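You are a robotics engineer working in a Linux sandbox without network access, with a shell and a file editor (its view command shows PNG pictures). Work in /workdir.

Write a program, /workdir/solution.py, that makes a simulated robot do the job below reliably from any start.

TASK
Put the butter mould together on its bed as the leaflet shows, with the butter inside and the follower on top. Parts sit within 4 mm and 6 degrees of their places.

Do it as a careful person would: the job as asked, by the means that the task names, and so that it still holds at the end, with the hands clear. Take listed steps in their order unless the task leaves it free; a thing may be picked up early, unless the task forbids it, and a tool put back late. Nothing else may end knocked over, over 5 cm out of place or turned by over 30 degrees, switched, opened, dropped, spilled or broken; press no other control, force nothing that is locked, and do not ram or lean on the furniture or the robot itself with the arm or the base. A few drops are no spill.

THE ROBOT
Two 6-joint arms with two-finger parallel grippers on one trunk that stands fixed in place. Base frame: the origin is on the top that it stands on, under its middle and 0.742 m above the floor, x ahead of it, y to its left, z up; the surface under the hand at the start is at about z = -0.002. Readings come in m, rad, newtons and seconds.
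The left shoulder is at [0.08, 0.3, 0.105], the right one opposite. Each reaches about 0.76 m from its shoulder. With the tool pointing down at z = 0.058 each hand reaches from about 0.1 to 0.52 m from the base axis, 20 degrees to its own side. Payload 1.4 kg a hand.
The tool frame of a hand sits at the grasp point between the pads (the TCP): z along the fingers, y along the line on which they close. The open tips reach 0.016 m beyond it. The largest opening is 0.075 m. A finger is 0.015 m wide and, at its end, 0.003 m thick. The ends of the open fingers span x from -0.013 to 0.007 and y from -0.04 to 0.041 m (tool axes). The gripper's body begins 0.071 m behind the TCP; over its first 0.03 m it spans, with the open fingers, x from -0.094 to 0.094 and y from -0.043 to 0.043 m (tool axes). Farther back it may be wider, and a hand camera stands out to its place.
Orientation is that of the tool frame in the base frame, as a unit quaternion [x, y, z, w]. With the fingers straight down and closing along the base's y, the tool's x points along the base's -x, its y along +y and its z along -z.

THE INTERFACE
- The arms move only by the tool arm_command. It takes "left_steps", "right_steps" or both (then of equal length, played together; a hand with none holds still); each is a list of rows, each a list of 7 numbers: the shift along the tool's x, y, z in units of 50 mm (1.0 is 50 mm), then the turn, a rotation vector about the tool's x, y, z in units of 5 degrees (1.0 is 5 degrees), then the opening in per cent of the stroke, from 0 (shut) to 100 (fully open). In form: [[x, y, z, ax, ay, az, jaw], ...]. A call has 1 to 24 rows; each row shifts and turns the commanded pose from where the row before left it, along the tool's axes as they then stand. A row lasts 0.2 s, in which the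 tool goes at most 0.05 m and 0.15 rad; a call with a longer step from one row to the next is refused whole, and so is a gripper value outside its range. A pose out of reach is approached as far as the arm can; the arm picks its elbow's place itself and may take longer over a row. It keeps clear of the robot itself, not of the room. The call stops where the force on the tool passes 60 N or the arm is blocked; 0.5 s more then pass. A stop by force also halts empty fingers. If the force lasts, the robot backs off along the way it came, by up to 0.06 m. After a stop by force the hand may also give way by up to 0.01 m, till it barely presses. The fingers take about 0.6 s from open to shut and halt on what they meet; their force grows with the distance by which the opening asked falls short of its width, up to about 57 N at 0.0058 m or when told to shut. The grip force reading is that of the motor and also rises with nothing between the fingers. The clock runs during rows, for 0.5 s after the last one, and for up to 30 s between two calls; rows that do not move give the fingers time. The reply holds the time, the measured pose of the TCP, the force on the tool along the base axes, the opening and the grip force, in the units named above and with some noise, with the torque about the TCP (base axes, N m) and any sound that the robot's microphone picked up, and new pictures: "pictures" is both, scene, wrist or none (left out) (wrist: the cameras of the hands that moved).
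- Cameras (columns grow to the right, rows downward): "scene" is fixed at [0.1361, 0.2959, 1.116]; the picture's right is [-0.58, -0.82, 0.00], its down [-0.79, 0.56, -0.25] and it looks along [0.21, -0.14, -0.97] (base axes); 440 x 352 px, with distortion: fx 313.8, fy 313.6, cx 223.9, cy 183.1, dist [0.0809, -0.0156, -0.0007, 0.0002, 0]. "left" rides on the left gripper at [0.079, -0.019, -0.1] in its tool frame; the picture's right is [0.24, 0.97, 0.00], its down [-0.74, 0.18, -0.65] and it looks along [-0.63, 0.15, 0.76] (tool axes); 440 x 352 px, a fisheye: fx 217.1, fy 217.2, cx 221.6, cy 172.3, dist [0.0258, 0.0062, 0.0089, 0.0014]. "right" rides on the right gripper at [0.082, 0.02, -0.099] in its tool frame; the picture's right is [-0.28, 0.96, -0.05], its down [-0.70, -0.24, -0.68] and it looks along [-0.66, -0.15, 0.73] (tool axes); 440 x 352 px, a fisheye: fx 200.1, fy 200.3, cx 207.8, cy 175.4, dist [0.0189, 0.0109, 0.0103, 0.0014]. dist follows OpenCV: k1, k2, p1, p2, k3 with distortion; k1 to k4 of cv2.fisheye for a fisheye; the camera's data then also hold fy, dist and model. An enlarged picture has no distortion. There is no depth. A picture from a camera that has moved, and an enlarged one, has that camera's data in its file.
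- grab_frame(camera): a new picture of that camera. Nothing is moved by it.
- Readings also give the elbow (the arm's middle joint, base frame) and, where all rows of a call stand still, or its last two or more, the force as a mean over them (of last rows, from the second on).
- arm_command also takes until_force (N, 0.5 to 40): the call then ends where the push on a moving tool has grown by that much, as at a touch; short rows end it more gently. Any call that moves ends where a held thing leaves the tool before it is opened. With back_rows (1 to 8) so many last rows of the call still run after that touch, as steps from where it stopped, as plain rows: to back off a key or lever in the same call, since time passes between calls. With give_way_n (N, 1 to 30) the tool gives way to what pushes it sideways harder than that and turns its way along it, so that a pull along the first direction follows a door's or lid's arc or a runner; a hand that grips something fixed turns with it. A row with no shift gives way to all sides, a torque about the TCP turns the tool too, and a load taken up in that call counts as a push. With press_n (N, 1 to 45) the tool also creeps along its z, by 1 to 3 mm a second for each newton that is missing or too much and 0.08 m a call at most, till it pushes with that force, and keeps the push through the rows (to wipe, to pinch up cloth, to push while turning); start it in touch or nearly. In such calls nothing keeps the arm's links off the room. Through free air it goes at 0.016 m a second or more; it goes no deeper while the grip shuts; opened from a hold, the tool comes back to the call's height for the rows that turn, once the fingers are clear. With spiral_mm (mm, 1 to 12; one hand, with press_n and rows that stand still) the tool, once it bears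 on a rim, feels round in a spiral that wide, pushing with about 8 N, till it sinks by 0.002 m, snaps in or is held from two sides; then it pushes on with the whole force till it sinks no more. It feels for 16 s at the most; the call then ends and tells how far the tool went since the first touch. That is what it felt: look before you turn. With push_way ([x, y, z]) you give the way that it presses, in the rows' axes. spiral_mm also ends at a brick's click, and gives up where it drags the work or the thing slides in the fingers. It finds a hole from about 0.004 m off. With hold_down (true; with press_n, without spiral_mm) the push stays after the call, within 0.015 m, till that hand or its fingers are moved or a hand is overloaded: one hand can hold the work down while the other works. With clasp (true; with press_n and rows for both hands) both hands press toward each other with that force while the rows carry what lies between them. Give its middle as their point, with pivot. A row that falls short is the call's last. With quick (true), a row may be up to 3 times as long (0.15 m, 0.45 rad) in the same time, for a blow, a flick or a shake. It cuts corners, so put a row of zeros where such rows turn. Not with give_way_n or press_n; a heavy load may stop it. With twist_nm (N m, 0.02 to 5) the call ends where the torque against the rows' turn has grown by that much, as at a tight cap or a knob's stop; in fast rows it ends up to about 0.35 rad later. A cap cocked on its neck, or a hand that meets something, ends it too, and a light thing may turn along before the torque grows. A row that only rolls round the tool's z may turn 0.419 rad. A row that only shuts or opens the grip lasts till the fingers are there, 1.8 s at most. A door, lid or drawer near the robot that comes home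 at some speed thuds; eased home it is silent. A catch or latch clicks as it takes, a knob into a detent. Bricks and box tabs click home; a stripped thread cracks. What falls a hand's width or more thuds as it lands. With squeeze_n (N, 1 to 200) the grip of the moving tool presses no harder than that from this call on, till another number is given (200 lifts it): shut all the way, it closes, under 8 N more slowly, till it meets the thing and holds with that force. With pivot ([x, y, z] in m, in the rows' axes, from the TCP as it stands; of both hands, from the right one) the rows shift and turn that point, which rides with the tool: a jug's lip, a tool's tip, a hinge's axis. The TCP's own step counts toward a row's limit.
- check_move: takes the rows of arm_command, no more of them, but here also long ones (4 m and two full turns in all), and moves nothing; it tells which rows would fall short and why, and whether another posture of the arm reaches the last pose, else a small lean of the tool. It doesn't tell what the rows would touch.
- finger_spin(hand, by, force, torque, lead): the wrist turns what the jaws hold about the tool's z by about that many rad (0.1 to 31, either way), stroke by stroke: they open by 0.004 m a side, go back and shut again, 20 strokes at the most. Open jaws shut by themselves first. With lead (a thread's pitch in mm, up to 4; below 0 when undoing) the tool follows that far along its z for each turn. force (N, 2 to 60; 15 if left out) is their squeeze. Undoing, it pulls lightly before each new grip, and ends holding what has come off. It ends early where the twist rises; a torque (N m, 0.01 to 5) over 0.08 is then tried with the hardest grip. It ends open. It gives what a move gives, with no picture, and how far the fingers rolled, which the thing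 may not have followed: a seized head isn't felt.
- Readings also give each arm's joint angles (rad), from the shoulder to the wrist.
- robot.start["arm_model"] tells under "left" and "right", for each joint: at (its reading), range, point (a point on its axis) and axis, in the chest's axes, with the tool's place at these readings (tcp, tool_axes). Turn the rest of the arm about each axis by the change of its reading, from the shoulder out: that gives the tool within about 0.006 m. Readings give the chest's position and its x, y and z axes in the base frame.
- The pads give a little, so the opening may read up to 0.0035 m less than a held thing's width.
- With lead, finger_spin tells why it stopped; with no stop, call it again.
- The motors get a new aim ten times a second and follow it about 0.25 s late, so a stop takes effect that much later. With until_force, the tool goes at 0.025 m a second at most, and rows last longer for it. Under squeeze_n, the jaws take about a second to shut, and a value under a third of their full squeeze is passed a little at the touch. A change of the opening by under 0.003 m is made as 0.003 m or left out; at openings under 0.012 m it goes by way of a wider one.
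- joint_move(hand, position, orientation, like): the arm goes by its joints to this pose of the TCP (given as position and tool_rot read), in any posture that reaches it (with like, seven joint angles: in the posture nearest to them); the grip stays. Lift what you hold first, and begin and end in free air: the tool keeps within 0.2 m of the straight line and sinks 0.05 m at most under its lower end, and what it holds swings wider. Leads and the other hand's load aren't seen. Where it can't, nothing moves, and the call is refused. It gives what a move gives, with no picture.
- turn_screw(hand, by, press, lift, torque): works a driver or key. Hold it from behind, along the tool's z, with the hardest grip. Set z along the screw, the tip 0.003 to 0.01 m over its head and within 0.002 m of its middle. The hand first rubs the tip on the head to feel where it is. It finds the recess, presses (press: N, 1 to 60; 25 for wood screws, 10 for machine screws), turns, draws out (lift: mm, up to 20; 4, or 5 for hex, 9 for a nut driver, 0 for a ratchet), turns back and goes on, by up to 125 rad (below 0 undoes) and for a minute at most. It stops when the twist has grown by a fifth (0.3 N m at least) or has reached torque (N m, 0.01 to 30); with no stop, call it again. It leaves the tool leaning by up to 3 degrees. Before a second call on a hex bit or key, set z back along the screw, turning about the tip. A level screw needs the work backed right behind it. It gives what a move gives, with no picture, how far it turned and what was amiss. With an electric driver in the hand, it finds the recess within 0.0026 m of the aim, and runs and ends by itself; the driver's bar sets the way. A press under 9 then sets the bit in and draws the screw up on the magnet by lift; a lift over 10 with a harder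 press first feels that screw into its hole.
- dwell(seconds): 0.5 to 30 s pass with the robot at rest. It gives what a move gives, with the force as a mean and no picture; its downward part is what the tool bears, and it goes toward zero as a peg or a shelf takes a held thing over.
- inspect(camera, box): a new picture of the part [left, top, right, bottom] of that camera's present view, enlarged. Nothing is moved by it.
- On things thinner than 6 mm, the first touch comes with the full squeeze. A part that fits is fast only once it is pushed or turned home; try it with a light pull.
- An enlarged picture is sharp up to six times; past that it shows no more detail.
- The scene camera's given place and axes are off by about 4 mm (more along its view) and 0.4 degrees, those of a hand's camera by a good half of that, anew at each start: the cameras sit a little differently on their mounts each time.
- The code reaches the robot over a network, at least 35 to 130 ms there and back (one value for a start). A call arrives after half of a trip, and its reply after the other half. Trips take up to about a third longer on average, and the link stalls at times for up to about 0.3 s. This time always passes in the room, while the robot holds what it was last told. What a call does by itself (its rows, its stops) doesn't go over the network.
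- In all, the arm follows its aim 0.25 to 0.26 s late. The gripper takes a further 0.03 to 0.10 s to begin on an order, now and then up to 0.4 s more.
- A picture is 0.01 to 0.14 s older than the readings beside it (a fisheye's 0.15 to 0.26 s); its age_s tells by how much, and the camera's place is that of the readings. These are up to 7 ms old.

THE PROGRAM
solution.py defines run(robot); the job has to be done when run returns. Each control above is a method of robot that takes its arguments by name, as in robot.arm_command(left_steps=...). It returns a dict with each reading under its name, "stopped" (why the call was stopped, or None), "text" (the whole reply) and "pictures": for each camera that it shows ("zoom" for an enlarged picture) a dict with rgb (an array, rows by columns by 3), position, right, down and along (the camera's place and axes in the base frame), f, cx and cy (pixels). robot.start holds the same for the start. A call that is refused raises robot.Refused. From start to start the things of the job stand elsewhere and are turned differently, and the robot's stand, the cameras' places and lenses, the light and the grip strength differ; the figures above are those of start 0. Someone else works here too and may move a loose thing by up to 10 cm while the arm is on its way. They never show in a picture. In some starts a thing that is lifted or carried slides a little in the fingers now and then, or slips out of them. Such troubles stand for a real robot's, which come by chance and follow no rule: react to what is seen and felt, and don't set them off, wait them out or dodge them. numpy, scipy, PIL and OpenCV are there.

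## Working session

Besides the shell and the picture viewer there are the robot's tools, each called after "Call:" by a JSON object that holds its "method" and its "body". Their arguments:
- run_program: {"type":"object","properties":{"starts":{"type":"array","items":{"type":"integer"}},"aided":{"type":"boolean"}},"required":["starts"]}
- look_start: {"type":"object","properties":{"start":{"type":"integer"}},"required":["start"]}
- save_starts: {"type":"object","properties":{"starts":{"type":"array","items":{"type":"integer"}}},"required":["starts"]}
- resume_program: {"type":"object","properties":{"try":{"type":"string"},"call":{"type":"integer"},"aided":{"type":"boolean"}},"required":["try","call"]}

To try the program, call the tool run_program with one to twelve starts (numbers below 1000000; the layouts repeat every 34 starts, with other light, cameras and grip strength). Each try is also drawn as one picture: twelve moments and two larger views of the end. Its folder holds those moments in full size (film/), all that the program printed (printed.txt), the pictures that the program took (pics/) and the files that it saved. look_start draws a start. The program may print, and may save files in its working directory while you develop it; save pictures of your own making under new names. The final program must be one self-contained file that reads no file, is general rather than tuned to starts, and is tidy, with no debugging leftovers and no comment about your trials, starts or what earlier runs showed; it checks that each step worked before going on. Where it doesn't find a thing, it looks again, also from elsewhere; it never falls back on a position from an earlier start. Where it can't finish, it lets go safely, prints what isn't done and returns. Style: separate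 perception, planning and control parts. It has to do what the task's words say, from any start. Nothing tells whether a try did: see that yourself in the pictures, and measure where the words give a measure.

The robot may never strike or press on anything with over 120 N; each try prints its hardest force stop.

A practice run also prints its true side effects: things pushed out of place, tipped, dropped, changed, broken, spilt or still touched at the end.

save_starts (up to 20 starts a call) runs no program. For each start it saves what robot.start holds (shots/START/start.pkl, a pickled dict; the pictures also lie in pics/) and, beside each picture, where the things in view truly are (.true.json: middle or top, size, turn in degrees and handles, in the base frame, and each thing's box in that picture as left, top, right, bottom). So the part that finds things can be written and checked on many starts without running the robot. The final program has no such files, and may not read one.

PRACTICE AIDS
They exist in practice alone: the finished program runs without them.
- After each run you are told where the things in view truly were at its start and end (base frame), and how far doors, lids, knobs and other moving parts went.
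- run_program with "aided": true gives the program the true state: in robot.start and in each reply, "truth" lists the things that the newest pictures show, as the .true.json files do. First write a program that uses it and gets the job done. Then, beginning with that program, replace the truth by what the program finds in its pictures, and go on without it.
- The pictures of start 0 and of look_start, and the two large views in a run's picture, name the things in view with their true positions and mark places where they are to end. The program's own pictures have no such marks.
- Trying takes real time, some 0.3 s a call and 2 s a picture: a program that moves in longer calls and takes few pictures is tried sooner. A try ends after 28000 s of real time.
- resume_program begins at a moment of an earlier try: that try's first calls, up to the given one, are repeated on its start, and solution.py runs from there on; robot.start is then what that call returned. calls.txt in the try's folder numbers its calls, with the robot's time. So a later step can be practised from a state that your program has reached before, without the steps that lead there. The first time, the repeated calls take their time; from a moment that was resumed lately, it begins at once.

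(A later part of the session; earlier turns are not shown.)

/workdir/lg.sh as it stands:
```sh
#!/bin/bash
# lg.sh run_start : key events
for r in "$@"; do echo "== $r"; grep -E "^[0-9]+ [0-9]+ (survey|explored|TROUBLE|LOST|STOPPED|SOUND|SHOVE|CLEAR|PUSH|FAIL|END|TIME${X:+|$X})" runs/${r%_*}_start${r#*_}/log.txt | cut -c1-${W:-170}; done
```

```bash
cd /workdir && X="DROP|BRING|placed" W=110 ./lg.sh 025_343 025_345 025_347 | grep -v "dev drop"
```

```text
== 025_343
43 81 survey [] 1.05
69 128 BRING False 0.02 <-0.6 0.2 54.3 179.3 -0.7 15.7> <241.7 146.6 9.4 -0.0 -0.0 -104.5>
70 133 DROP side <323.8 127.7 141.1 13.5 -17.8 -102.3>
75 137 LOST side <329.9 123.0 150.1 14.1 -20.5 -102.0>
108 167 explored []
134 200 BRING False 0.54 <23.9 0.3 52.0 177.2 0.0 31.1> <316.9 127.2 9.4 0.0 0.0 75.5>
148 226 TROUBLE the left hand is held up
155 234 BRING False 0.58 <24.0 0.2 51.5 -177.1 0.1 -31.2> <241.7 146.6 9.4 -0.0 -0.0 -104.5>
193 283 placed side True [-0.61 -0.30 0.69] 0.18
230 325 BRING True 9.32 <6.0 -8.7 34.4 -88.8 -15.6 15.9> <359.6 -38.8 117.3 -32.9 15.7 -60.9>
260 377 BRING False 3.20 <-63.5 -0.4 56.1 -0.2 150.0 0.1> <200.0 -160.0 -5.3 0.0 0.0 -15.0>
285 413 placed side True [-0.47 -0.03 0.21] 0.09
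312 444 BRING False 0.20 <-5.0 0.3 51.0 -0.2 150.0 -1.1> <317.7 127.0 9.4 0.0 0.0 75.5>
354 498 placed side True [-0.62 0.55 5.16] 1.84
397 546 placed side True [-0.29 -0.46 -0.06] 0.72
416 568 TROUBLE the left hand is held up
438 595 TROUBLE the left hand is held up
475 632 BRING False 0.73 <-3.1 0.6 43.1 173.1 -0.5 -46.6> <264.4 77.4 18.9 0.0 0.0 165.5>
476 634 DROP end <386.8 50.0 121.1 -3.3 4.8 -109.2>
482 638 LOST end <386.1 49.7 129.4 -2.6 4.7 -109.3>
515 663 explored []
537 691 BRING False 3.66 <14.2 0.1 46.7 162.1 -0.5 -76.0> <200.0 320.0 -5.3 -0.0 -0.0 -105.0>
556 716 placed end True [0.23 -0.07 1.53] 0.20
581 744 BRING False 0.43 <11.6 0.1 49.2 -179.1 0.0 14.8> <295.1 196.2 18.9 0.0 0.0 165.5>
622 797 placed end True [-0.49 -0.10 -1.38] 0.65
652 834 BRING True 8.26 <-27.4 12.0 30.4 89.5 8.2 7.3> <392.0 -62.8 126.6 0.8 165.9 31.1>
680 875 BRING False 2.88 <13.6 0.0 12.4 -0.3 -40.0 0.2> <110.0 110.0 55.6 155.9 -90.0 -0.0>
702 901 placed end True [-0.51 -0.48 -0.61] 0.25
727 927 BRING False 0.02 <-3.4 0.2 9.0 15.2 0.3 179.2> <264.6 78.3 79.8 178.6 -22.7 -0.0>
769 981 placed end True [1.19 -0.61 -0.66] 0.42
795 1007 BRING False 1.54 <-4.5 0.7 21.2 1.0 170.0 -1.7> <183.5 72.8 41.7 0.0 0.0 -14.5>
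798 1012 DROP bar <312.8 -170.6 150.3 7.8 -11.0 24.8>
804 1017 LOST bar <314.2 -171.1 153.9 8.0 -11.4 24.4>
837 1042 explored []
858 1068 BRING False 1.50 <0.4 -0.4 18.5 -178.5 -0.5 15.1> <183.5 72.8 41.7 0.0 0.0 -14.5>
890 1112 placed bar True [-0.40 1.15 0.65] 0.39
896 1118 PUSH bar 16.82 left 0.50
945 1181 BRING True 6.96 <101.6 -10.3 6.4 10.3 121.9 122.1> <387.3 32.7 128.0 -42.5 34.4 -17.7>
975 1229 BRING False 0.36 <-5.3 -0.1 18.3 -0.1 149.9 0.0> <171.7 -174.4 -5.3 0.0 0.0 -15.0>
998 1267 placed bar True [0.22 -0.33 -0.14] 0.39
1003 1276 TROUBLE the hands cannot get at what comes next
1011 1293 TROUBLE the hands cannot get at what comes next
1019 1310 TROUBLE the hands cannot get at what comes next
1027 1327 TROUBLE the hands cannot get at what comes next
1036 1345 TROUBLE the hands cannot get at what comes next
1043 1360 TROUBLE the hands cannot get at what comes next
1051 1375 TROUBLE the hands cannot get at what comes next
1058 1391 TROUBLE the hands cannot get at what comes next
1065 1407 TROUBLE the hands cannot get at what comes next
1073 1418 FAIL Traceback (most recent call last):
1079 1428 END <279.7 136.8 17.8 -0.0 -0.0 -104.5> 1.05 sid 0.7/0.3 end 0.7/0.5 sid 1.0/0.3 end 1.1/0.3 bar 1.2
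1079 1428 TIME real 1428 wait 1165 sim 1090
== 025_345
43 80 survey [] 1.01
69 131 BRING False 0.41 <-30.1 -0.1 55.5 0.1 136.1 0.2> <248.9 -37.7 8.3 0.0 0.0 -87.6>
70 135 DROP side <469.5 -44.6 170.7 -8.9 -13.5 -61.1>
75 140 LOST side <479.7 -53.4 201.3 -9.2 -19.7 -61.7>
102 166 explored [side]
131 196 explored [side]
159 221 explored []
166 237 TROUBLE the side is not where it was
176 248 LOST side <388.1 -737.4 -6.1 2.2 10.3 179.3>
204 272 explored [side]
229 296 explored [side]
255 319 explored [side]
283 357 BRING False 1.03 <-32.3 -0.1 48.0 -0.1 130.1 -0.1> <248.9 -37.7 8.3 0.0 0.0 -87.6>
321 415 placed side True [0.06 0.04 0.05] 0.25
338 434 LOST end <425.9 19.6 -0.6 -0.0 -0.1 -84.3>
376 470 explored [side]
402 498 explored [side]
430 526 explored [side]
457 549 explored [side]
485 574 explored []
508 601 BRING False 0.30 <-26.4 0.1 52.7 0.2 179.9 -0.1> <323.7 -34.6 8.3 0.0 0.0 92.4>
542 643 placed side True [0.43 -0.30 0.42] 0.47
564 669 BRING False 0.02 <1.6 -0.1 49.2 -178.9 0.8 16.1> <284.3 22.1 17.4 -0.0 -0.0 -177.6>
565 673 DROP end <432.6 -33.9 128.2 28.6 0.3 -109.3>
571 678 LOST end <434.8 -33.2 129.7 29.4 0.3 -109.4>
595 697 explored []
615 728 BRING True 9.79 <29.4 10.3 29.4 88.8 -16.6 -14.9> <435.2 -21.9 102.0 29.2 12.6 75.3>
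646 770 BRING False 3.40 <-14.9 0.2 44.6 0.3 129.8 -0.1> <200.0 140.0 -5.9 0.0 0.0 -0.0>
668 806 placed end True [-0.44 -0.55 0.81] 0.49
696 841 BRING False 0.38 <-9.9 0.1 47.8 0.0 170.4 0.1> <284.2 22.9 17.4 0.0 0.0 2.4>
737 893 placed end True [-1.48 -0.21 -0.10] 1.44
768 930 BRING True 9.13 <-26.1 12.0 29.3 89.8 8.1 7.0> <228.3 115.7 171.2 63.5 -120.8 -72.4>
794 970 BRING False 2.90 <13.2 0.2 11.2 0.2 -40.0 0.3> <260.0 -280.0 52.8 90.0 155.9 0.0>
820 1007 placed end True [0.29 -0.28 -0.58] 0.20
846 1033 BRING False 0.04 <2.0 0.2 9.6 0.1 -10.0 0.1> <289.1 -95.1 76.0 -3.7 180.0 0.0>
851 1042 BRING False 0.05 <0.8 0.3 2.0 0.1 -10.0 -0.2> <289.1 -95.1 76.0 -3.7 180.0 0.0>
893 1096 placed end True [-0.37 -0.39 -0.36] 0.34
923 1127 BRING False 0.81 <-9.0 0.7 19.3 0.7 149.5 -1.0> <232.1 -121.4 39.4 0.0 0.0 2.4>
924 1133 DROP bar <175.0 -93.2 152.4 10.7 1.0 14.6>
930 1138 LOST bar <173.7 -92.9 152.1 10.8 1.0 14.7>
963 1167 explored []
986 1199 BRING False 4.29 <-1.0 -0.4 19.1 178.7 -0.0 -16.3> <51.9 140.0 -5.9 0.0 0.0 0.0>
1007 1237 placed bar True [3.59 1.27 1.79] 0.70
1019 1254 TROUBLE a pose was out of reach
1027 1262 TROUBLE a pose was out of reach
1034 1272 TROUBLE a pose was out of reach
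1063 1310 BRING False 1.03 <-2.4 0.1 18.6 -178.3 0.7 -20.8> <215.9 -122.0 39.4 0.0 0.0 2.4>
1097 1369 placed bar True [-2.04 -1.12 -0.92] 1.08
1102 1376 PUSH bar 18.11 right 0.50
1129 1417 SHOVE bar inf 6.97 left <89.2 -30.3 18.3 93.2 148.1 -5.0> <94.6 -74.9 18.3 106.7 139.1 -5.7>
1175 1479 TROUBLE the fingers missed the bar
1191 1499 LOST bar <105.0 -64.5 22.2 91.4 147.7 -5.8>
1220 1524 explored []
1240 1557 BRING False 0.18 <-3.2 -0.2 5.2 1.2 20.9 0.6> <136.5 136.2 19.7 4.8 174.1 3.5>
1260 1587 placed bar True [-0.43 0.06 -0.27] 0.89
1286 1621 BRING True 10.08 <70.8 0.1 0.9 1.5 12.8 -0.4> <413.0 -109.5 179.4 95.9 58.5 -20.5>
1318 1687 BRING True 10.87 <-10.0 -0.0 21.6 155.6 0.4 90.1> <287.1 -160.0 169.4 -58.7 -22.0 87.1>
1348 1751 BRING False 8.35 <86.7 -0.0 18.2 176.7 -0.3 -31.3> <59.7 110.9 -5.9 0.0 0.0 30.0>
1370 1793 placed bar True [-0.06 0.41 -0.20] 0.36
1401 1838 BRING False 5.23 <-2.8 0.4 19.9 0.7 179.4 2.5> <194.9 43.0 39.4 0.0 0.0 2.4>
1437 1915 placed bar True [-1.62 -0.11 -0.87] 0.91
1442 1922 PUSH bar 35.49 right 0.98
1489 1997 BRING False 3.27 <8.3 -2.5 2.1 -139.8 19.0 97.6> <347.1 -116.6 86.7 -1.6 0.9 -117.6>
1490 2002 DROP pin <294.8 -190.2 89.4 -39.6 -51.3 -81.1>
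1496 2007 LOST pin <297.6 -188.1 91.8 -38.4 -51.6 -81.6>
1527 2035 explored []
1549 2091 BRING False 5.34 <8.7 -0.1 2.9 -1.7 -100.3 -1.1> <328.7 -214.3 4.2 -10.8 -82.0 -12.3>
1577 2129 placed pin True [0.49 0.03 0.91] 0.35
1602 2175 BRING False 2.30 <7.1 0.2 6.8 0.7 -130.3 0.0> <340.2 49.1 86.7 -0.8 1.3 -57.6>
1625 2210 placed pin True [0.62 0.51 -2.66] 0.28
1631 2230 CLEAR pin 12.90 block
1648 2260 BRING False 0.01 <-1.3 0.2 8.3 0.1 -180.0 0.1> <110.0 140.0 10.6 -0.3 0.7 -171.4>
1667 2292 placed block True [0.18 -0.71 0.78] 0.29
1694 2333 BRING False 4.44 <11.1 0.0 4.2 -0.4 -110.0 0.1> <347.1 -116.6 86.7 0.8 1.4 62.4>
1721 2378 placed pin True [-1.50 -1.43 4.41] 0.82
1747 2415 placed pin True [-0.56 -1.74 1.53] 0.42
1771 2449 BRING False 3.81 <-3.5 -0.8 57.4 -176.7 -1.2 -23.2> <80.0 -100.0 -5.9 -0.0 -0.0 -165.0>
1772 2452 STOPPED stopped in row 1 (left hand): the held thing left the tool; the commanded pose is now the me
1772 2452 TROUBLE stopped in row 1 (left hand): the held thing left the tool; the commanded pose is now the me
1773 2453 LOST butter <228.7 227.3 23.5 -6.6 -0.6 156.9>
1805 2482 explored []
1825 2512 BRING False 4.43 <-1.0 -1.1 45.0 -0.5 -177.2 0.7> <50.0 -100.0 -5.9 0.0 0.0 15.0>
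1844 2548 placed butter True [-0.20 -3.57 1.62] 1.05
1868 2583 BRING False 1.03 <4.2 0.3 55.7 177.3 1.4 -27.0> <286.7 -36.1 44.7 0.0 0.0 92.4>
1869 2586 STOPPED stopped in row 2 (left hand): the held thing left the tool; the commanded pose is now the me
1869 2586 TROUBLE stopped in row 2 (left hand): the held thing left the tool; the commanded pose is now the me
1874 2591 BRING False 0.92 <4.2 0.3 55.7 177.3 1.4 -27.0> <286.7 -36.1 40.6 0.0 0.0 92.4>
1879 2598 TROUBLE the butter is not where it was
1880 2600 LOST butter <287.2 -42.6 103.9 -2.3 0.7 91.8>
1912 2628 explored []
1935 2659 BRING False 1.33 <-2.6 1.4 53.2 -0.0 172.7 0.4> <286.7 -36.1 44.7 0.0 0.0 92.4>
1963 2702 placed butter True [1.34 2.77 -0.26] 2.42
1969 2711 TROUBLE the butter is not where it was
1979 2727 PUSH butter -4.07 left 0.86
2023 2790 BRING False 0.90 <0.3 2.7 52.6 122.7 122.4 -9.9> <287.1 -36.1 64.9 0.0 0.0 92.4>
2024 2798 DROP follower <276.9 -12.4 187.5 0.9 -16.9 143.2>
2030 2804 LOST follower <278.5 -9.4 191.4 0.8 -17.9 142.9>
2059 2831 explored [follower]
2085 2861 explored [follower]
2115 2894 explored [follower]
2147 2926 explored [follower]
2175 2955 explored [follower]
2207 2989 explored [follower]
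2230 3021 explored [follower]
2259 3052 explored [follower]
2279 3079 explored [follower]
2305 3106 explored [follower]
2330 3133 explored [follower]
2336 3150 END <286.7 -36.1 16.4 0.0 0.0 -87.6> 1.01 sid 0.5/0.5 bar 0.5/1.2 end 1.2/0.2 sid 0.7/0.8 end 1.0/0.
2336 3150 TIME real 3150 wait 2582 sim 2147
== 025_347
43 85 survey [] 0.95
66 131 BRING False 0.34 <7.1 -0.6 47.8 -169.1 0.4 61.7> <266.5 -28.7 6.0 0.0 0.0 -89.8>
67 135 DROP side <451.0 -10.3 138.4 5.3 -1.1 -98.1>
73 141 LOST side <456.5 -7.3 148.7 7.8 -1.3 -98.0>
102 169 explored []
130 205 BRING False 0.91 <31.3 -0.6 43.9 162.6 -0.4 -75.8> <267.2 -28.7 6.0 0.0 0.0 -89.8>
167 254 placed side True [-1.96 0.63 3.94] 2.53
182 273 TROUBLE the right hand is held up
188 279 BRING False 0.98 <26.3 -0.4 68.4 162.1 -0.5 -77.3> <266.5 -28.7 6.0 0.0 0.0 -89.8>
224 324 placed side True [-0.51 0.31 0.70] 0.67
259 367 BRING True 7.56 <-87.6 13.3 31.0 87.8 23.8 23.5> <300.6 150.4 80.1 57.2 21.1 16.2>
290 417 BRING False 0.35 <-2.5 0.6 49.7 0.3 170.2 0.1> <336.5 -28.4 6.0 0.0 0.0 90.2>
333 478 placed side True [0.54 0.23 0.08] 0.50
359 505 BRING False 0.13 <3.6 -0.5 43.0 -176.9 0.4 31.4> <301.7 26.0 14.5 -0.0 -0.0 -179.8>
360 510 DROP end <395.8 -25.5 107.4 7.1 3.7 -129.5>
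366 515 LOST end <396.8 -25.3 109.3 7.8 3.6 -129.6>
398 542 explored []
411 561 TROUBLE the left hand is held up
414 565 STOPPED stopped in row 18 (left hand): the arm was blocked; the commanded pose is now the measured one
420 576 TROUBLE a pose was out of reach
456 615 BRING False 0.40 <2.6 -0.3 44.3 0.0 149.3 -0.1> <301.7 26.7 14.5 0.0 0.0 0.2>
496 663 placed end True [-1.02 0.07 0.27] 0.96
526 696 BRING True 8.40 <-30.8 8.8 27.2 -29.3 110.1 -110.1> <415.2 2.7 206.9 130.3 40.6 45.6>
554 732 BRING False 2.81 <10.6 0.5 9.0 46.6 0.3 -173.8> <80.0 -130.0 47.6 178.5 23.5 0.0>
576 758 placed end True [-1.65 -1.19 0.37] 0.30
599 784 BRING False 0.14 <-1.5 -0.3 10.7 -14.6 0.3 -178.9> <302.1 -83.9 69.4 180.0 0.3 0.0>
635 834 placed end True [-0.58 0.42 0.38] 0.97
659 862 BRING False 0.82 <-8.9 0.9 20.1 0.7 169.9 1.3> <232.5 -106.4 35.1 0.0 0.0 0.2>
660 869 DROP bar <275.2 -60.9 316.6 34.4 -39.4 57.9>
666 874 LOST bar <275.7 -59.5 318.0 34.7 -39.5 57.7>
699 898 explored []
722 927 BRING False 1.48 <-3.5 -0.3 18.8 -0.6 169.5 -0.9> <219.3 -106.5 35.1 0.0 0.0 0.2>
758 975 placed bar True [-1.98 0.17 -0.59] 0.72
763 980 PUSH bar 33.51 right 0.50
823 1046 BRING True 9.58 <41.7 6.1 5.4 90.7 -15.4 -15.0> <379.2 -126.0 172.7 24.3 25.0 15.8>
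851 1091 BRING False 1.22 <-9.6 0.5 17.9 0.3 139.8 -0.2> <247.2 48.9 35.1 0.0 0.0 0.2>
891 1158 placed bar True [-0.64 0.34 -0.32] 0.17
920 1193 BRING False 1.99 <6.9 0.3 8.5 -1.5 -129.6 0.7> <355.0 49.3 79.5 -0.8 1.4 -59.8>
921 1198 DROP pin <385.7 -90.5 237.6 27.8 -88.1 -26.1>
927 1203 LOST pin <386.4 -91.0 239.2 28.0 -88.4 -26.2>
957 1226 explored []
983 1259 BRING False 2.77 <7.7 0.4 6.6 -0.7 -130.0 0.3> <355.0 49.3 79.5 -0.8 1.4 -59.8>
1011 1297 placed pin True [0.04 -0.05 -0.02] 0.27
1040 1330 BRING False 2.31 <10.4 -3.2 4.5 -144.3 19.1 91.1> <355.6 -106.0 79.5 -2.4 -0.0 -179.8>
1058 1359 placed pin True [0.08 -0.32 0.18] 0.15
1087 1392 BRING False 1.19 <3.9 -0.4 44.9 179.3 0.3 -15.2> <301.9 -28.6 47.6 0.0 0.0 90.2>
1088 1398 DROP butter <383.7 12.1 168.0 -19.1 2.4 109.8>
1093 1403 LOST butter <393.0 3.0 186.1 -24.7 3.0 108.9>
1121 1426 explored []
1144 1457 BRING False 1.93 <-4.4 3.4 42.7 -0.3 160.5 0.2> <301.9 -28.6 47.6 0.0 0.0 -89.8>
1168 1490 placed butter True [0.81 -0.67 -0.66] 0.25
1190 1515 BRING False 0.17 <1.5 -1.6 49.6 -41.1 -155.4 -8.8> <301.5 -28.6 59.0 0.0 0.0 90.2>
1191 1520 DROP follower <313.7 43.6 154.3 -13.0 -3.7 91.0>
1196 1524 LOST follower <315.2 41.5 156.0 -13.2 -3.7 91.1>
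1226 1548 explored [follower]
1252 1576 explored [follower]
1276 1601 explored [follower]
1307 1632 explored [follower]
1336 1659 explored [follower]
1366 1687 explored [follower]
1394 1714 explored []
1401 1732 TROUBLE the follower is not where it was
1413 1746 LOST follower <406.6 683.9 43.4 0.9 -179.2 -2.4>
1437 1770 explored [follower]
1459 1794 explored [follower]
1481 1817 explored [follower]
1503 1839 explored [follower]
1525 1861 explored [follower]
1547 1882 explored [follower]
1569 1904 explored []
1575 1926 TROUBLE the follower is not where it was
1585 1939 LOST follower <281.9 -699.7 28.0 113.8 -22.0 -23.6>
1608 1960 explored [follower]
1633 1984 explored [follower]
1656 2009 explored [follower]
1682 2034 explored [follower]
1709 2058 explored []
1714 2076 TROUBLE the follower is not where it was
1725 2090 LOST follower <145.9 -728.7 28.3 107.8 0.4 -0.7>
1745 2109 explored [follower]
1768 2132 explored [follower]
1793 2156 explored [follower]
1815 2178 explored [follower]
1838 2200 explored [follower]
1861 2223 explored [follower]
1882 2243 explored [follower]
1906 2264 explored [follower]
1932 2285 explored [follower]
1954 2305 explored [follower]
1978 2330 explored [follower]
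1984 2345 END <301.9 -28.6 13.6 0.0 0.0 -89.8> 0.95 sid 0.7/0.3 end 0.4/0.4 pin 1.4/0.3 sid 0.8/0.1 end 0.8/0.
1984 2345 TIME real 2345 wait 1871 sim 1598
```

```bash
cd /workdir && wc -l src/*.py && cat mk.sh && cat build.py && ls runs | tail -20
```

```text
   181 src/a_head.py
   217 src/b_shapes.py
   218 src/c_kit.py
   257 src/d_vision.py
   326 src/e_search.py
   494 src/f_scene.py
   146 src/g_room.py
   477 src/h_route.py
   155 src/i_control.py
   387 src/j_job.py
  2858 total
#!/bin/bash
# usage: mk.sh '{"resume":"runs/../ck_0123.pkl","until":"end"}'
cd /workdir; echo "${1:-{\}}" > cfg.json; cat src/*.py dev/harness.py dev/main.py > solution.py; python -c "import ast;ast.parse(open('solution.py').read())"
import glob,re,ast
text=''.join(open(f).read() for f in sorted(glob.glob('/workdir/src/*.py')))
out=[l for l in text.split('\n') if not re.match(r'\s*(if .*: )?debug(_save)?\(',l)]
text='\n'.join(out).rstrip()+'\n\n\ndef run(robot):\n    Job(robot).run()\n'
ast.parse(text);assert 'debug' not in text and 'REC' not in text
open('/workdir/solution.py','w').write(text);print(len(out),'lines')
018_start345
018_start346
018_start347
018_start348
018_start364
019_start341
019_start344
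020_start341
020_start342
020_start346
021_start340
021_start342
021_start346
022_start342
022_start346
023_start342
024_start342
025_start343
025_start345
025_start347
```

```bash
cd /workdir && cat src/j_job.py
```

```text
# ======================================================================================
# The job
# ======================================================================================

class Hands:
    """What the two arms do together: look at things, and take, place and push them."""

    OVERVIEW = dict(right=[(0.2, -0.1, 1.3, 1.45, 0, 0), (0.45, -0.2, 1.25, 1.4, -0.55, 1.5)],
                    left=[(0.5, -0.1, 1.3, 1.45, 0, 0), (1.2, -0.25, 1.6, 1.4, 0.6, -1.85)])
    MORE_VIEWS = [("left", (-0.35, -0.1, 1.4, 1.4, 0.7, -1.15)), ("left", (0.5, -0.1, 1.4, 1.4, 0.6, -1.5)),
                  ("right", (0.9, -0.1, 1.35, 1.4, -0.6, 1.3)), ("left", (0.0, -0.2, 1.3, 1.2, 0.0, 0.0))]

    def __init__(self, robot):
        self.limbs = {hand: Limb(hand, robot.start) for hand in HANDS}
        self.arms = {limb: Arm(robot, limb, self.limbs) for limb in self.limbs.values()}
        self.cameras = Cameras(robot, self.limbs)
        self.scene = Scene(self.cameras)
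        self.mould = Mould(self.scene)

    def other(self, limb):
        return next(other for other in self.arms if other is not limb)

    def room(self, limb):
        other = self.other(limb)
        return Room(self.scene, limb, limb.held, Room(self.scene, other).bulk([other.posture], other.stance.opening, other.cargo))

    def travel(self, limb, posture):
        debug("travel", limb.hand, posture)
        self.arms[limb].travel(self.room(limb).path(posture, limb.stance.opening, limb.cargo), 0.8 if limb.held else 1.0)

    # ---- looking ----

    def survey(self):
        """The first look round, from high postures that are safe before anything is known."""
        scene, cameras = self.scene, self.cameras
        for hand, postures in self.OVERVIEW.items():
            self.arms[self.limbs[hand]].visit(postures)
            cameras.measure_mount(hand)
        points = area(scene.WORK_MIDDLE, scene.WORK_RADIUS, scene.level)
        pictures = [cameras.mosaic(name, points) for name in cameras.lenses]
        for hand, posture in self.MORE_VIEWS:
            self.arms[self.limbs[hand]].visit([posture])
            pictures.append(cameras.mosaic(hand, points))
            debug_save("survey", (scene, pictures), None)
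            scene.survey(pictures)
            debug("survey", scene.missing(), scene.kit.scale)
            if scene.holder and scene.of_kind("leaflet"):
                break
            pictures = pictures[-2:] + [cameras.mosaic("scene", points)]

    def explore(self):
        """Looks for what is missing, closely, where the table has not been seen well."""
        points, weights = self.scene.blind_spots()
        free = [limb for limb in self.arms if not limb.held]
        for limb in sorted(free, key=lambda limb: norm(points - limb.kin.foot) @ weights):
            posture, quality = self.room(limb).lookout(points, weights, 0.27, other_eye=self.cameras.fixed.local[:3, 3], inertia=0)
            weights = weights * (1 - 0.8 * quality)
            with contextlib.suppress(Trouble):
                self.post(limb, posture)
        around = np.concatenate([points + step for step in 0.04 * np.vstack([np.eye(3), -np.eye(3)[:2]])])
        pictures = [self.cameras.mosaic(name, around) for name in ["scene"] + [limb.hand for limb in free]]
        debug_save("survey", (self.scene, pictures), self.scene.kit)
        self.scene.survey(pictures)
        debug("explored", self.scene.missing())

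    def post(self, limb, posture):
        """Takes an empty hand to a posture from which it is to look."""
        if norm(posture - limb.posture) > 0.01:
            self.travel(limb, posture)
        self.arms[limb].open(WIDEST)

    def watch(self, leg, postures, points):
        """Sends the idle arm out of the way, to where its camera sees the points."""
        idle, stance = self.other(leg.limb), self.other(leg.limb).stance
        taken = Room(self.scene, leg.limb).bulk(postures + [leg.limb.posture], WIDEST)
        self.post(idle, self.room(idle).lookout(points, np.ones(len(points)), 0.33, taken, self.cameras.fixed.local[:3, 3])[0])
        if idle.stance is not stance:
            self.scene.register(self.cameras.whole(idle.hand))

    def locate(self, part, limb, site=None, shifts=4, turns=3):
        doubt = level_doubt(part, (shifts, shifts, shifts / 2), turns)
        if part is limb.held:
            into = carry(inverse(part.local) @ inverse(PAD))
            askew = np.arccos(np.abs(part.local[1, :3]).max()) / DEG * (part.kind not in ("pin", "follower"))
            doubt = into @ spread((shifts, 0.7, shifts), (1 + askew / 2, 2 * turns, 1.5 + askew / 4)) @ into.T
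        if not self.scene.locate(part, limb, doubt, site):
            raise Trouble("the %s is not where it was" % part.kind)

    def examine(self, parts):
        """Looks at some parts from the best places that the hands can take; gives those that were not seen."""
        points = np.concatenate([apply(part.world, part.shape.corners[::5]) for part in parts])
        points = points[points[:, 2] >= np.median(points[:, 2])] + 0.004 * UP
        limbs = sorted(self.arms, key=lambda limb: norm(points.mean(0) - limb.kin.foot))
        for limb in limbs:
            with contextlib.suppress(Trouble):
                self.post(limb, self.room(limb).lookout(points, np.ones(len(points)), 0.24, None, self.cameras.fixed.local[:3, 3], 0)[0])
        return [part for part in parts if not any(self.scene.locate(part, limb, level_doubt(part, shifts, 0.7 * shifts))
                                                  for limb, shifts in zip(limbs, (2.5, 5)))]

    # ---- handling ----

    def fetch(self, leg):
        """Picks a part up; False if it lies so far from where it was thought to that a new plan is needed."""
        part, limb = leg.part, leg.limb
        self.watch(leg, leg.postures(leg.spot.track) + leg.postures(self.mould.way_out(part)), apply(leg.spot.track[1], dots(part.shape)))
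        if not self.grasp(leg):
            return False
        lift = self.mould.way_out(part)
        limb.take(part)
        self.arms[limb].glide(lift[0] @ inverse(lift[1]) @ limb.tool, 5 * MM)
        self.locate(part, limb)
        return True

    def grasp(self, leg):
        """Closes in on a part, looking on the way, and shuts the fingers on it; False if it has moved too far."""
        part, limb, arm = leg.part, leg.limb, self.arms[leg.limb]
        planned, room = part.world @ leg.grip, Room(self.scene, limb, part)
        openings = np.minimum(leg.width + 2 * np.array([0.011, 0.007, FINGER_GAP]), WIDEST)
        self.travel(limb, limb.kin.solve(planned @ shift(z=-APPROACH)))
        arm.open(max(limb.stance.opening, openings[0]))
        for back, shifts, turns, within in ((0.028, 4, 3, 2 * MM), (0, 2, 2, 1.2 * MM)):
            self.locate(part, limb, shifts=shifts, turns=turns)
            tool = part.world @ leg.grip
            if size_of(twist_between(planned, tool), 0.05) > 0.012:
                return False
            arm.open(max(openings, key=lambda opening: min(room.clearance(limb.kin.solve(tool)[None], opening)[0][0], 0.004)))
            if not back and limb.stance.opening < leg.width + 2 * FINGER_GAP:
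                arm.glide(tool @ shift(z=-0.02), 0.7 * MM)
            arm.glide(tool @ shift(z=-back), within)
        if norm(arm.miss()[:3]) > 2 * MM:
            arm.relax()
        if part.kind in ("side", "end") and 0.8 < abs(leg.grip[1, 1]) < 0.995 and lean(part.world) < 15 * DEG:
            self.square_up(leg)
        arm.shut(5 if part.kind == "butter" else 200)
        if not -11 * MM < limb.stance.opening - leg.width < 3 * MM or limb.stance.opening < 3 * MM:
            raise Trouble("the fingers missed the %s" % part.kind)
        return True

    def square_up(self, leg):
        """Leans a board over on its foot till it is square to fingers that have come at it askew."""
        arm, part, closing = self.arms[leg.limb], leg.part, leg.grip[:3, 1]
        leaning, tips = part.local @ turn(x=np.arctan(closing[2] / closing[1])), apply(leg.grip, (0, 0, 0.01))
        arm.open(leg.width + 2 * MM)
        arm.glide(shift(*(apply(leaning, tips) - apply(part.local, tips))) @ part.local @ leg.grip @ shift(z=0.006), 2 * MM)
        part.local = leaning

    def deliver(self, leg):
        """Leads the held part along its track and lets it go there, unless it has shifted so that a new plan is needed."""
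        part, limb, arm, track = leg.part, leg.limb, self.arms[leg.limb], leg.spot.track
        self.watch(leg, leg.postures(track), apply(track[1], dots(part.shape)))
        if self.mould.entered(part)[0] is None:
            self.travel(limb, limb.kin.solve(track[0] @ inverse(part.local)))
        for _ in range(2):
            self.locate(part, limb, track[-1])
            if size_of(twist_between(leg.grip, inverse(part.local)), 0.06) > 6 * MM:
                return None
            if leg.relay:
                return self.take_over(leg.relay)
            arm.glide(track[0] @ inverse(part.local), 2 * MM)
            arm.glide(track[1] @ inverse(part.local), 1.2 * MM)
            self.locate(part, limb, track[-1], 1.5, 1)
            arm.glide(track[1] @ inverse(part.local), 1.0 * MM)
            through = all(arm.ease(where @ inverse(part.local)) for where in track[2:])
            arm.relax()
            self.scene.locate(part, limb, level_doubt(part, 1.5, 1.5))
            away, angle = self.mould.offset(part, track[-1])
            debug("placed", part.kind, through, away / MM, angle / DEG)
            if norm(away) < (6 if len(track) == 3 else 4 if through else 2.5) * MM and angle < 6 * DEG:
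                return self.release(limb)
            arm.glide(shift(*(track[0] - track[-1])[:3, 3]) @ track[-1] @ inverse(part.local))
        raise Trouble("the %s does not go in" % part.kind)

    def take_over(self, leg):
        """Takes a part out of the other hand."""
        giver = self.other(leg.limb)
        if self.grasp(leg):
            giver.let_go()
            leg.limb.take(leg.part)
            self.withdraw(giver)
            self.locate(leg.part, leg.limb)

    def withdraw(self, limb):
        self.arms[limb].open(limb.stance.opening + 2 * FINGER_GAP + 2 * MM)
        self.arms[limb].glide(limb.tool @ shift(z=-APPROACH))

    def release(self, limb):
        part = limb.held
        limb.let_go()
        self.withdraw(limb)
        seat = self.mould.entered(part)[0]
        if seat is not None and part.kind != "bar":
            part.local = min(seat @ self.scene.kit.symmetries(part.kind), key=lambda where: norm(twist_between(where, part.local)))
        self.locate(part, limb, shifts=3, turns=2)
        debug("released", part.kind, [(self.mould.offset(part, seat)[0] / MM, self.mould.offset(part, seat)[1] / DEG) for seat in [seat] if seat is not None])

    def push(self, leg):
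        """Pushes a part along a track with shut fingers."""
        part, limb, arm, track = leg.part, leg.limb, self.arms[leg.limb], leg.spot.track
        run_up = inverse(track[0]) @ part.local
        self.watch(leg, leg.postures(track) + leg.postures(track[:2]), apply(track[-1], dots(part.shape)))
        arm.shut(200)
        self.travel(limb, limb.kin.solve(track[0] @ leg.grip @ shift(z=-APPROACH)))
        self.locate(part, limb)
        if norm(twist_between(track[0] @ run_up, part.local)[:3]) > 6 * MM:
            return
        arm.glide(track[0] @ leg.grip, 1.5 * MM)
        all(arm.ease(where @ leg.grip) for where in track[2:])
        arm.relax()
        part.local = limb.tool @ inverse(leg.grip) @ blend(np.eye(4), run_up, -0.3)
        arm.glide(limb.tool @ inverse(leg.grip) @ inverse(run_up) @ leg.grip)
        arm.glide(limb.tool @ shift(z=-APPROACH))
        self.locate(part, limb)
        debug("pushed", md(twist_between(track[-1], part.local)))

    def back_off(self, limb):
        """Frees a hand from where a step broke off."""
        arm, part = self.arms[limb], limb.held
        arm.relax()
        if part and not limb.still_holds():
            limb.let_go()
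            self.scene.lose(part)
        elif part:
            lift = self.mould.way_out(part)
            if gaps_between(self.room(limb).bodies, apply(limb.tool, limb.cargo)).min() < 0.01 or part.centre[2] < 0.05:
                arm.glide(lift[0] @ inverse(lift[1]) @ limb.tool)
            self.locate(part, limb, shifts=8, turns=10)
        else:
            gap = self.room(limb).clearance(limb.posture[None], limb.stance.opening)[0][0]
            if gap < 0.01:
                arm.open(limb.stance.opening + 2 * FINGER_GAP * (arm.jaw == 0))
                arm.glide(limb.tool @ shift(z=-APPROACH))


class Job:
    """Looks, plans and moves, one carry at a time, till every part has been seen in its seat."""

    MOST_STEPS, MOST_SETBACKS, MOST_LOOKS = 90, 8, 8

    def __init__(self, robot):
        self.hands = Hands(robot)
        self.scene, self.mould, self.planner = self.hands.scene, self.hands.mould, Planner(self.hands.scene)
        self.part, self.goals = None, []        # what is being handled, and where it is to go
        self.offers = 0                         # how often it has been taken there with the present grip
        self.block_place = None                 # where the pin holder belongs, if it had to be moved
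        self.looks, self.pushes, self.checked = 4, {}, False

    def run(self):
        try:
            self.hands.survey()
            for _ in range(self.MOST_STEPS) if self.scene.bed else ():
                if not self.attempt():
                    break
        except Trouble as trouble:
            print("Stopped: %s." % trouble)
        finally:
            self.finish()

    def attempt(self):
        """Does one step, or recovers from it; False when there is no more to do."""
        try:
            return self.step()
        except Trouble as trouble:
            debug("TROUBLE", trouble)
            self.planner.whim += 1
            self.recover()
            if self.planner.whim > self.MOST_SETBACKS:
                raise trouble
            return True

    def recover(self):
        for limb in self.hands.arms:
            limb.setbacks.append(limb.posture)
            with contextlib.suppress(Trouble):
                self.hands.back_off(limb)
        if self.part in self.scene.bodies and not self.part.parent:
            self.check_on(self.part)
        self.looks = 3 * bool(self.scene.lost)

    def check_on(self, body):
        if self.hands.examine([body]):
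            self.scene.lose(body)
            self.looks = 3

    def step(self):
        if self.part and self.part.parent:
            return self.bring()
        self.part = None
        strays = [body for body in self.scene.bodies if body.misses > 1 and body.kind in Kit.MASSES]
        kind = next((kind for kind in self.mould.undone() if not self.past_mending(kind)), None)
        if strays and kind:
            self.check_on(strays[0])
        elif self.scene.missing() and (self.looks > 0 or kind and not self.waiting(kind)):
            if self.looks <= -self.MOST_LOOKS:
                return False
            self.looks -= 1
            self.hands.explore()
        elif kind:
            self.checked = False
            self.advance(kind)
        elif self.block_place is not None and self.scene.of_kind("block"):
            goals = [from_above(self.block_place)]
            if self.carry(self.planner.carry(self.scene.of_kind("block")[0], goals, True), goals):
                self.block_place = None
        elif not self.checked:
            self.checked = True
            self.hands.examine([part for part in self.scene.bodies if part.kind != "butter" and self.mould.entered(part)[0] is not None])
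        else:
            return False
        return True

    def waiting(self, kind):
        return [part for part in self.scene.of_kind(kind) if not self.mould.sits(part)]

    def past_mending(self, kind):
        """Tells whether parts are built in by later ones and have already been pushed in vain."""
        order = list(self.scene.kit.seats())
        later = [part for other in order[order.index(kind) + 1:] for part in self.scene.of_kind(other)]
        return any(map(self.mould.sits, later)) and all(self.pushes.get(part, 0) >= 2 for part in self.waiting(kind))

    def advance(self, kind):
        """Does one step toward filling the seats of one kind."""
        mould, planner, parts = self.mould, self.planner, self.waiting(kind)
        for part in parts:
            seat, out = mould.entered(part)
            if seat is not None and self.pushes.get(part, 0) < 2 and (kind != "bar" or out < 37 * self.scene.kit.mm):
                self.part, self.pushes[part] = part, self.pushes.get(part, 0) + 1
                leg = planner.push_home(part)
                if leg:
                    debug("PUSH", kind, out / MM, leg.limb.hand, leg.cost)
                    return self.hands.push(leg)
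        leg = planner.cheapest([planner.carry(part, mould.ways_in(part)) for part in parts])
        cost = leg.cost if leg else np.inf
        for part in parts if cost > planner.DEAR else ():
            shove = planner.shove(part, cost)
            if shove:
                debug("SHOVE", kind, cost, shove.cost, shove.limb.hand, part.world, shove.spot.track[-1])
                self.part = part
                return self.hands.push(shove)
            clearing = planner.clearing(part, mould.ways_in(part), cost)
            if clearing:
                debug("CLEAR", kind, cost, clearing[0].part.kind)
                if clearing[0].part.kind == "block" and self.block_place is None:
                    self.block_place = clearing[0].part.local
                return self.carry(*clearing)
        self.part = parts[0]
        return self.carry(leg, leg and mould.ways_in(leg.part))

    def carry(self, leg, goals):
        if not leg:
            raise Trouble("the hands cannot get at what comes next")
        debug("LEG", leg.part.kind, leg.limb.hand, leg.cost, leg.grip, leg.part.world, leg.spot.track[-1])
        self.part, self.goals, self.offers = leg.part, goals, 0
        return self.hands.fetch(leg) and self.bring()

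    def bring(self):
        """Takes the held part toward its goals; where that keeps failing, it is set down for a new grip."""
        self.offers += 1
        leg = self.planner.carry(self.part, self.goals) if self.offers < 4 or self.mould.entered(self.part)[0] is not None else None
        leg = leg or self.set_down()
        debug("BRING", bool(leg.relay), leg.cost, leg.grip, leg.spot.track[-1])
        self.pushes.pop(self.part, None)
        self.hands.deliver(leg)
        if self.mould.entered(self.part)[0] is not None:
            self.planner.whim = 0
        return True

    def set_down(self):
        for rest in (self.scene.kit.rests(self.part.kind)[0], None):
            leg = self.planner.carry(self.part, self.planner.free_spots(self.part, rest=rest), True)
            if leg:
                return leg
        raise Trouble("there is no place to set the %s down" % self.part.kind)

    def finish(self):
        """Leaves the hands empty and clear, and tells what is not done."""
        for limb in self.hands.arms if self.scene.bed else ():
            with contextlib.suppress(Trouble):
                if limb.held:
                    self.hands.deliver(self.set_down())
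                self.hands.back_off(limb)
        for limb in list(self.hands.arms) * 2 if self.scene.bed else ():
            with contextlib.suppress(Trouble):
                self.hands.post(limb, np.array(self.hands.OVERVIEW[limb.hand][0]))
        undone = self.mould.undone() if self.scene.bed else list(self.scene.kit.seats())
        print("Not in place: %s." % ", ".join(undone) if undone else "The mould is put together.")
```

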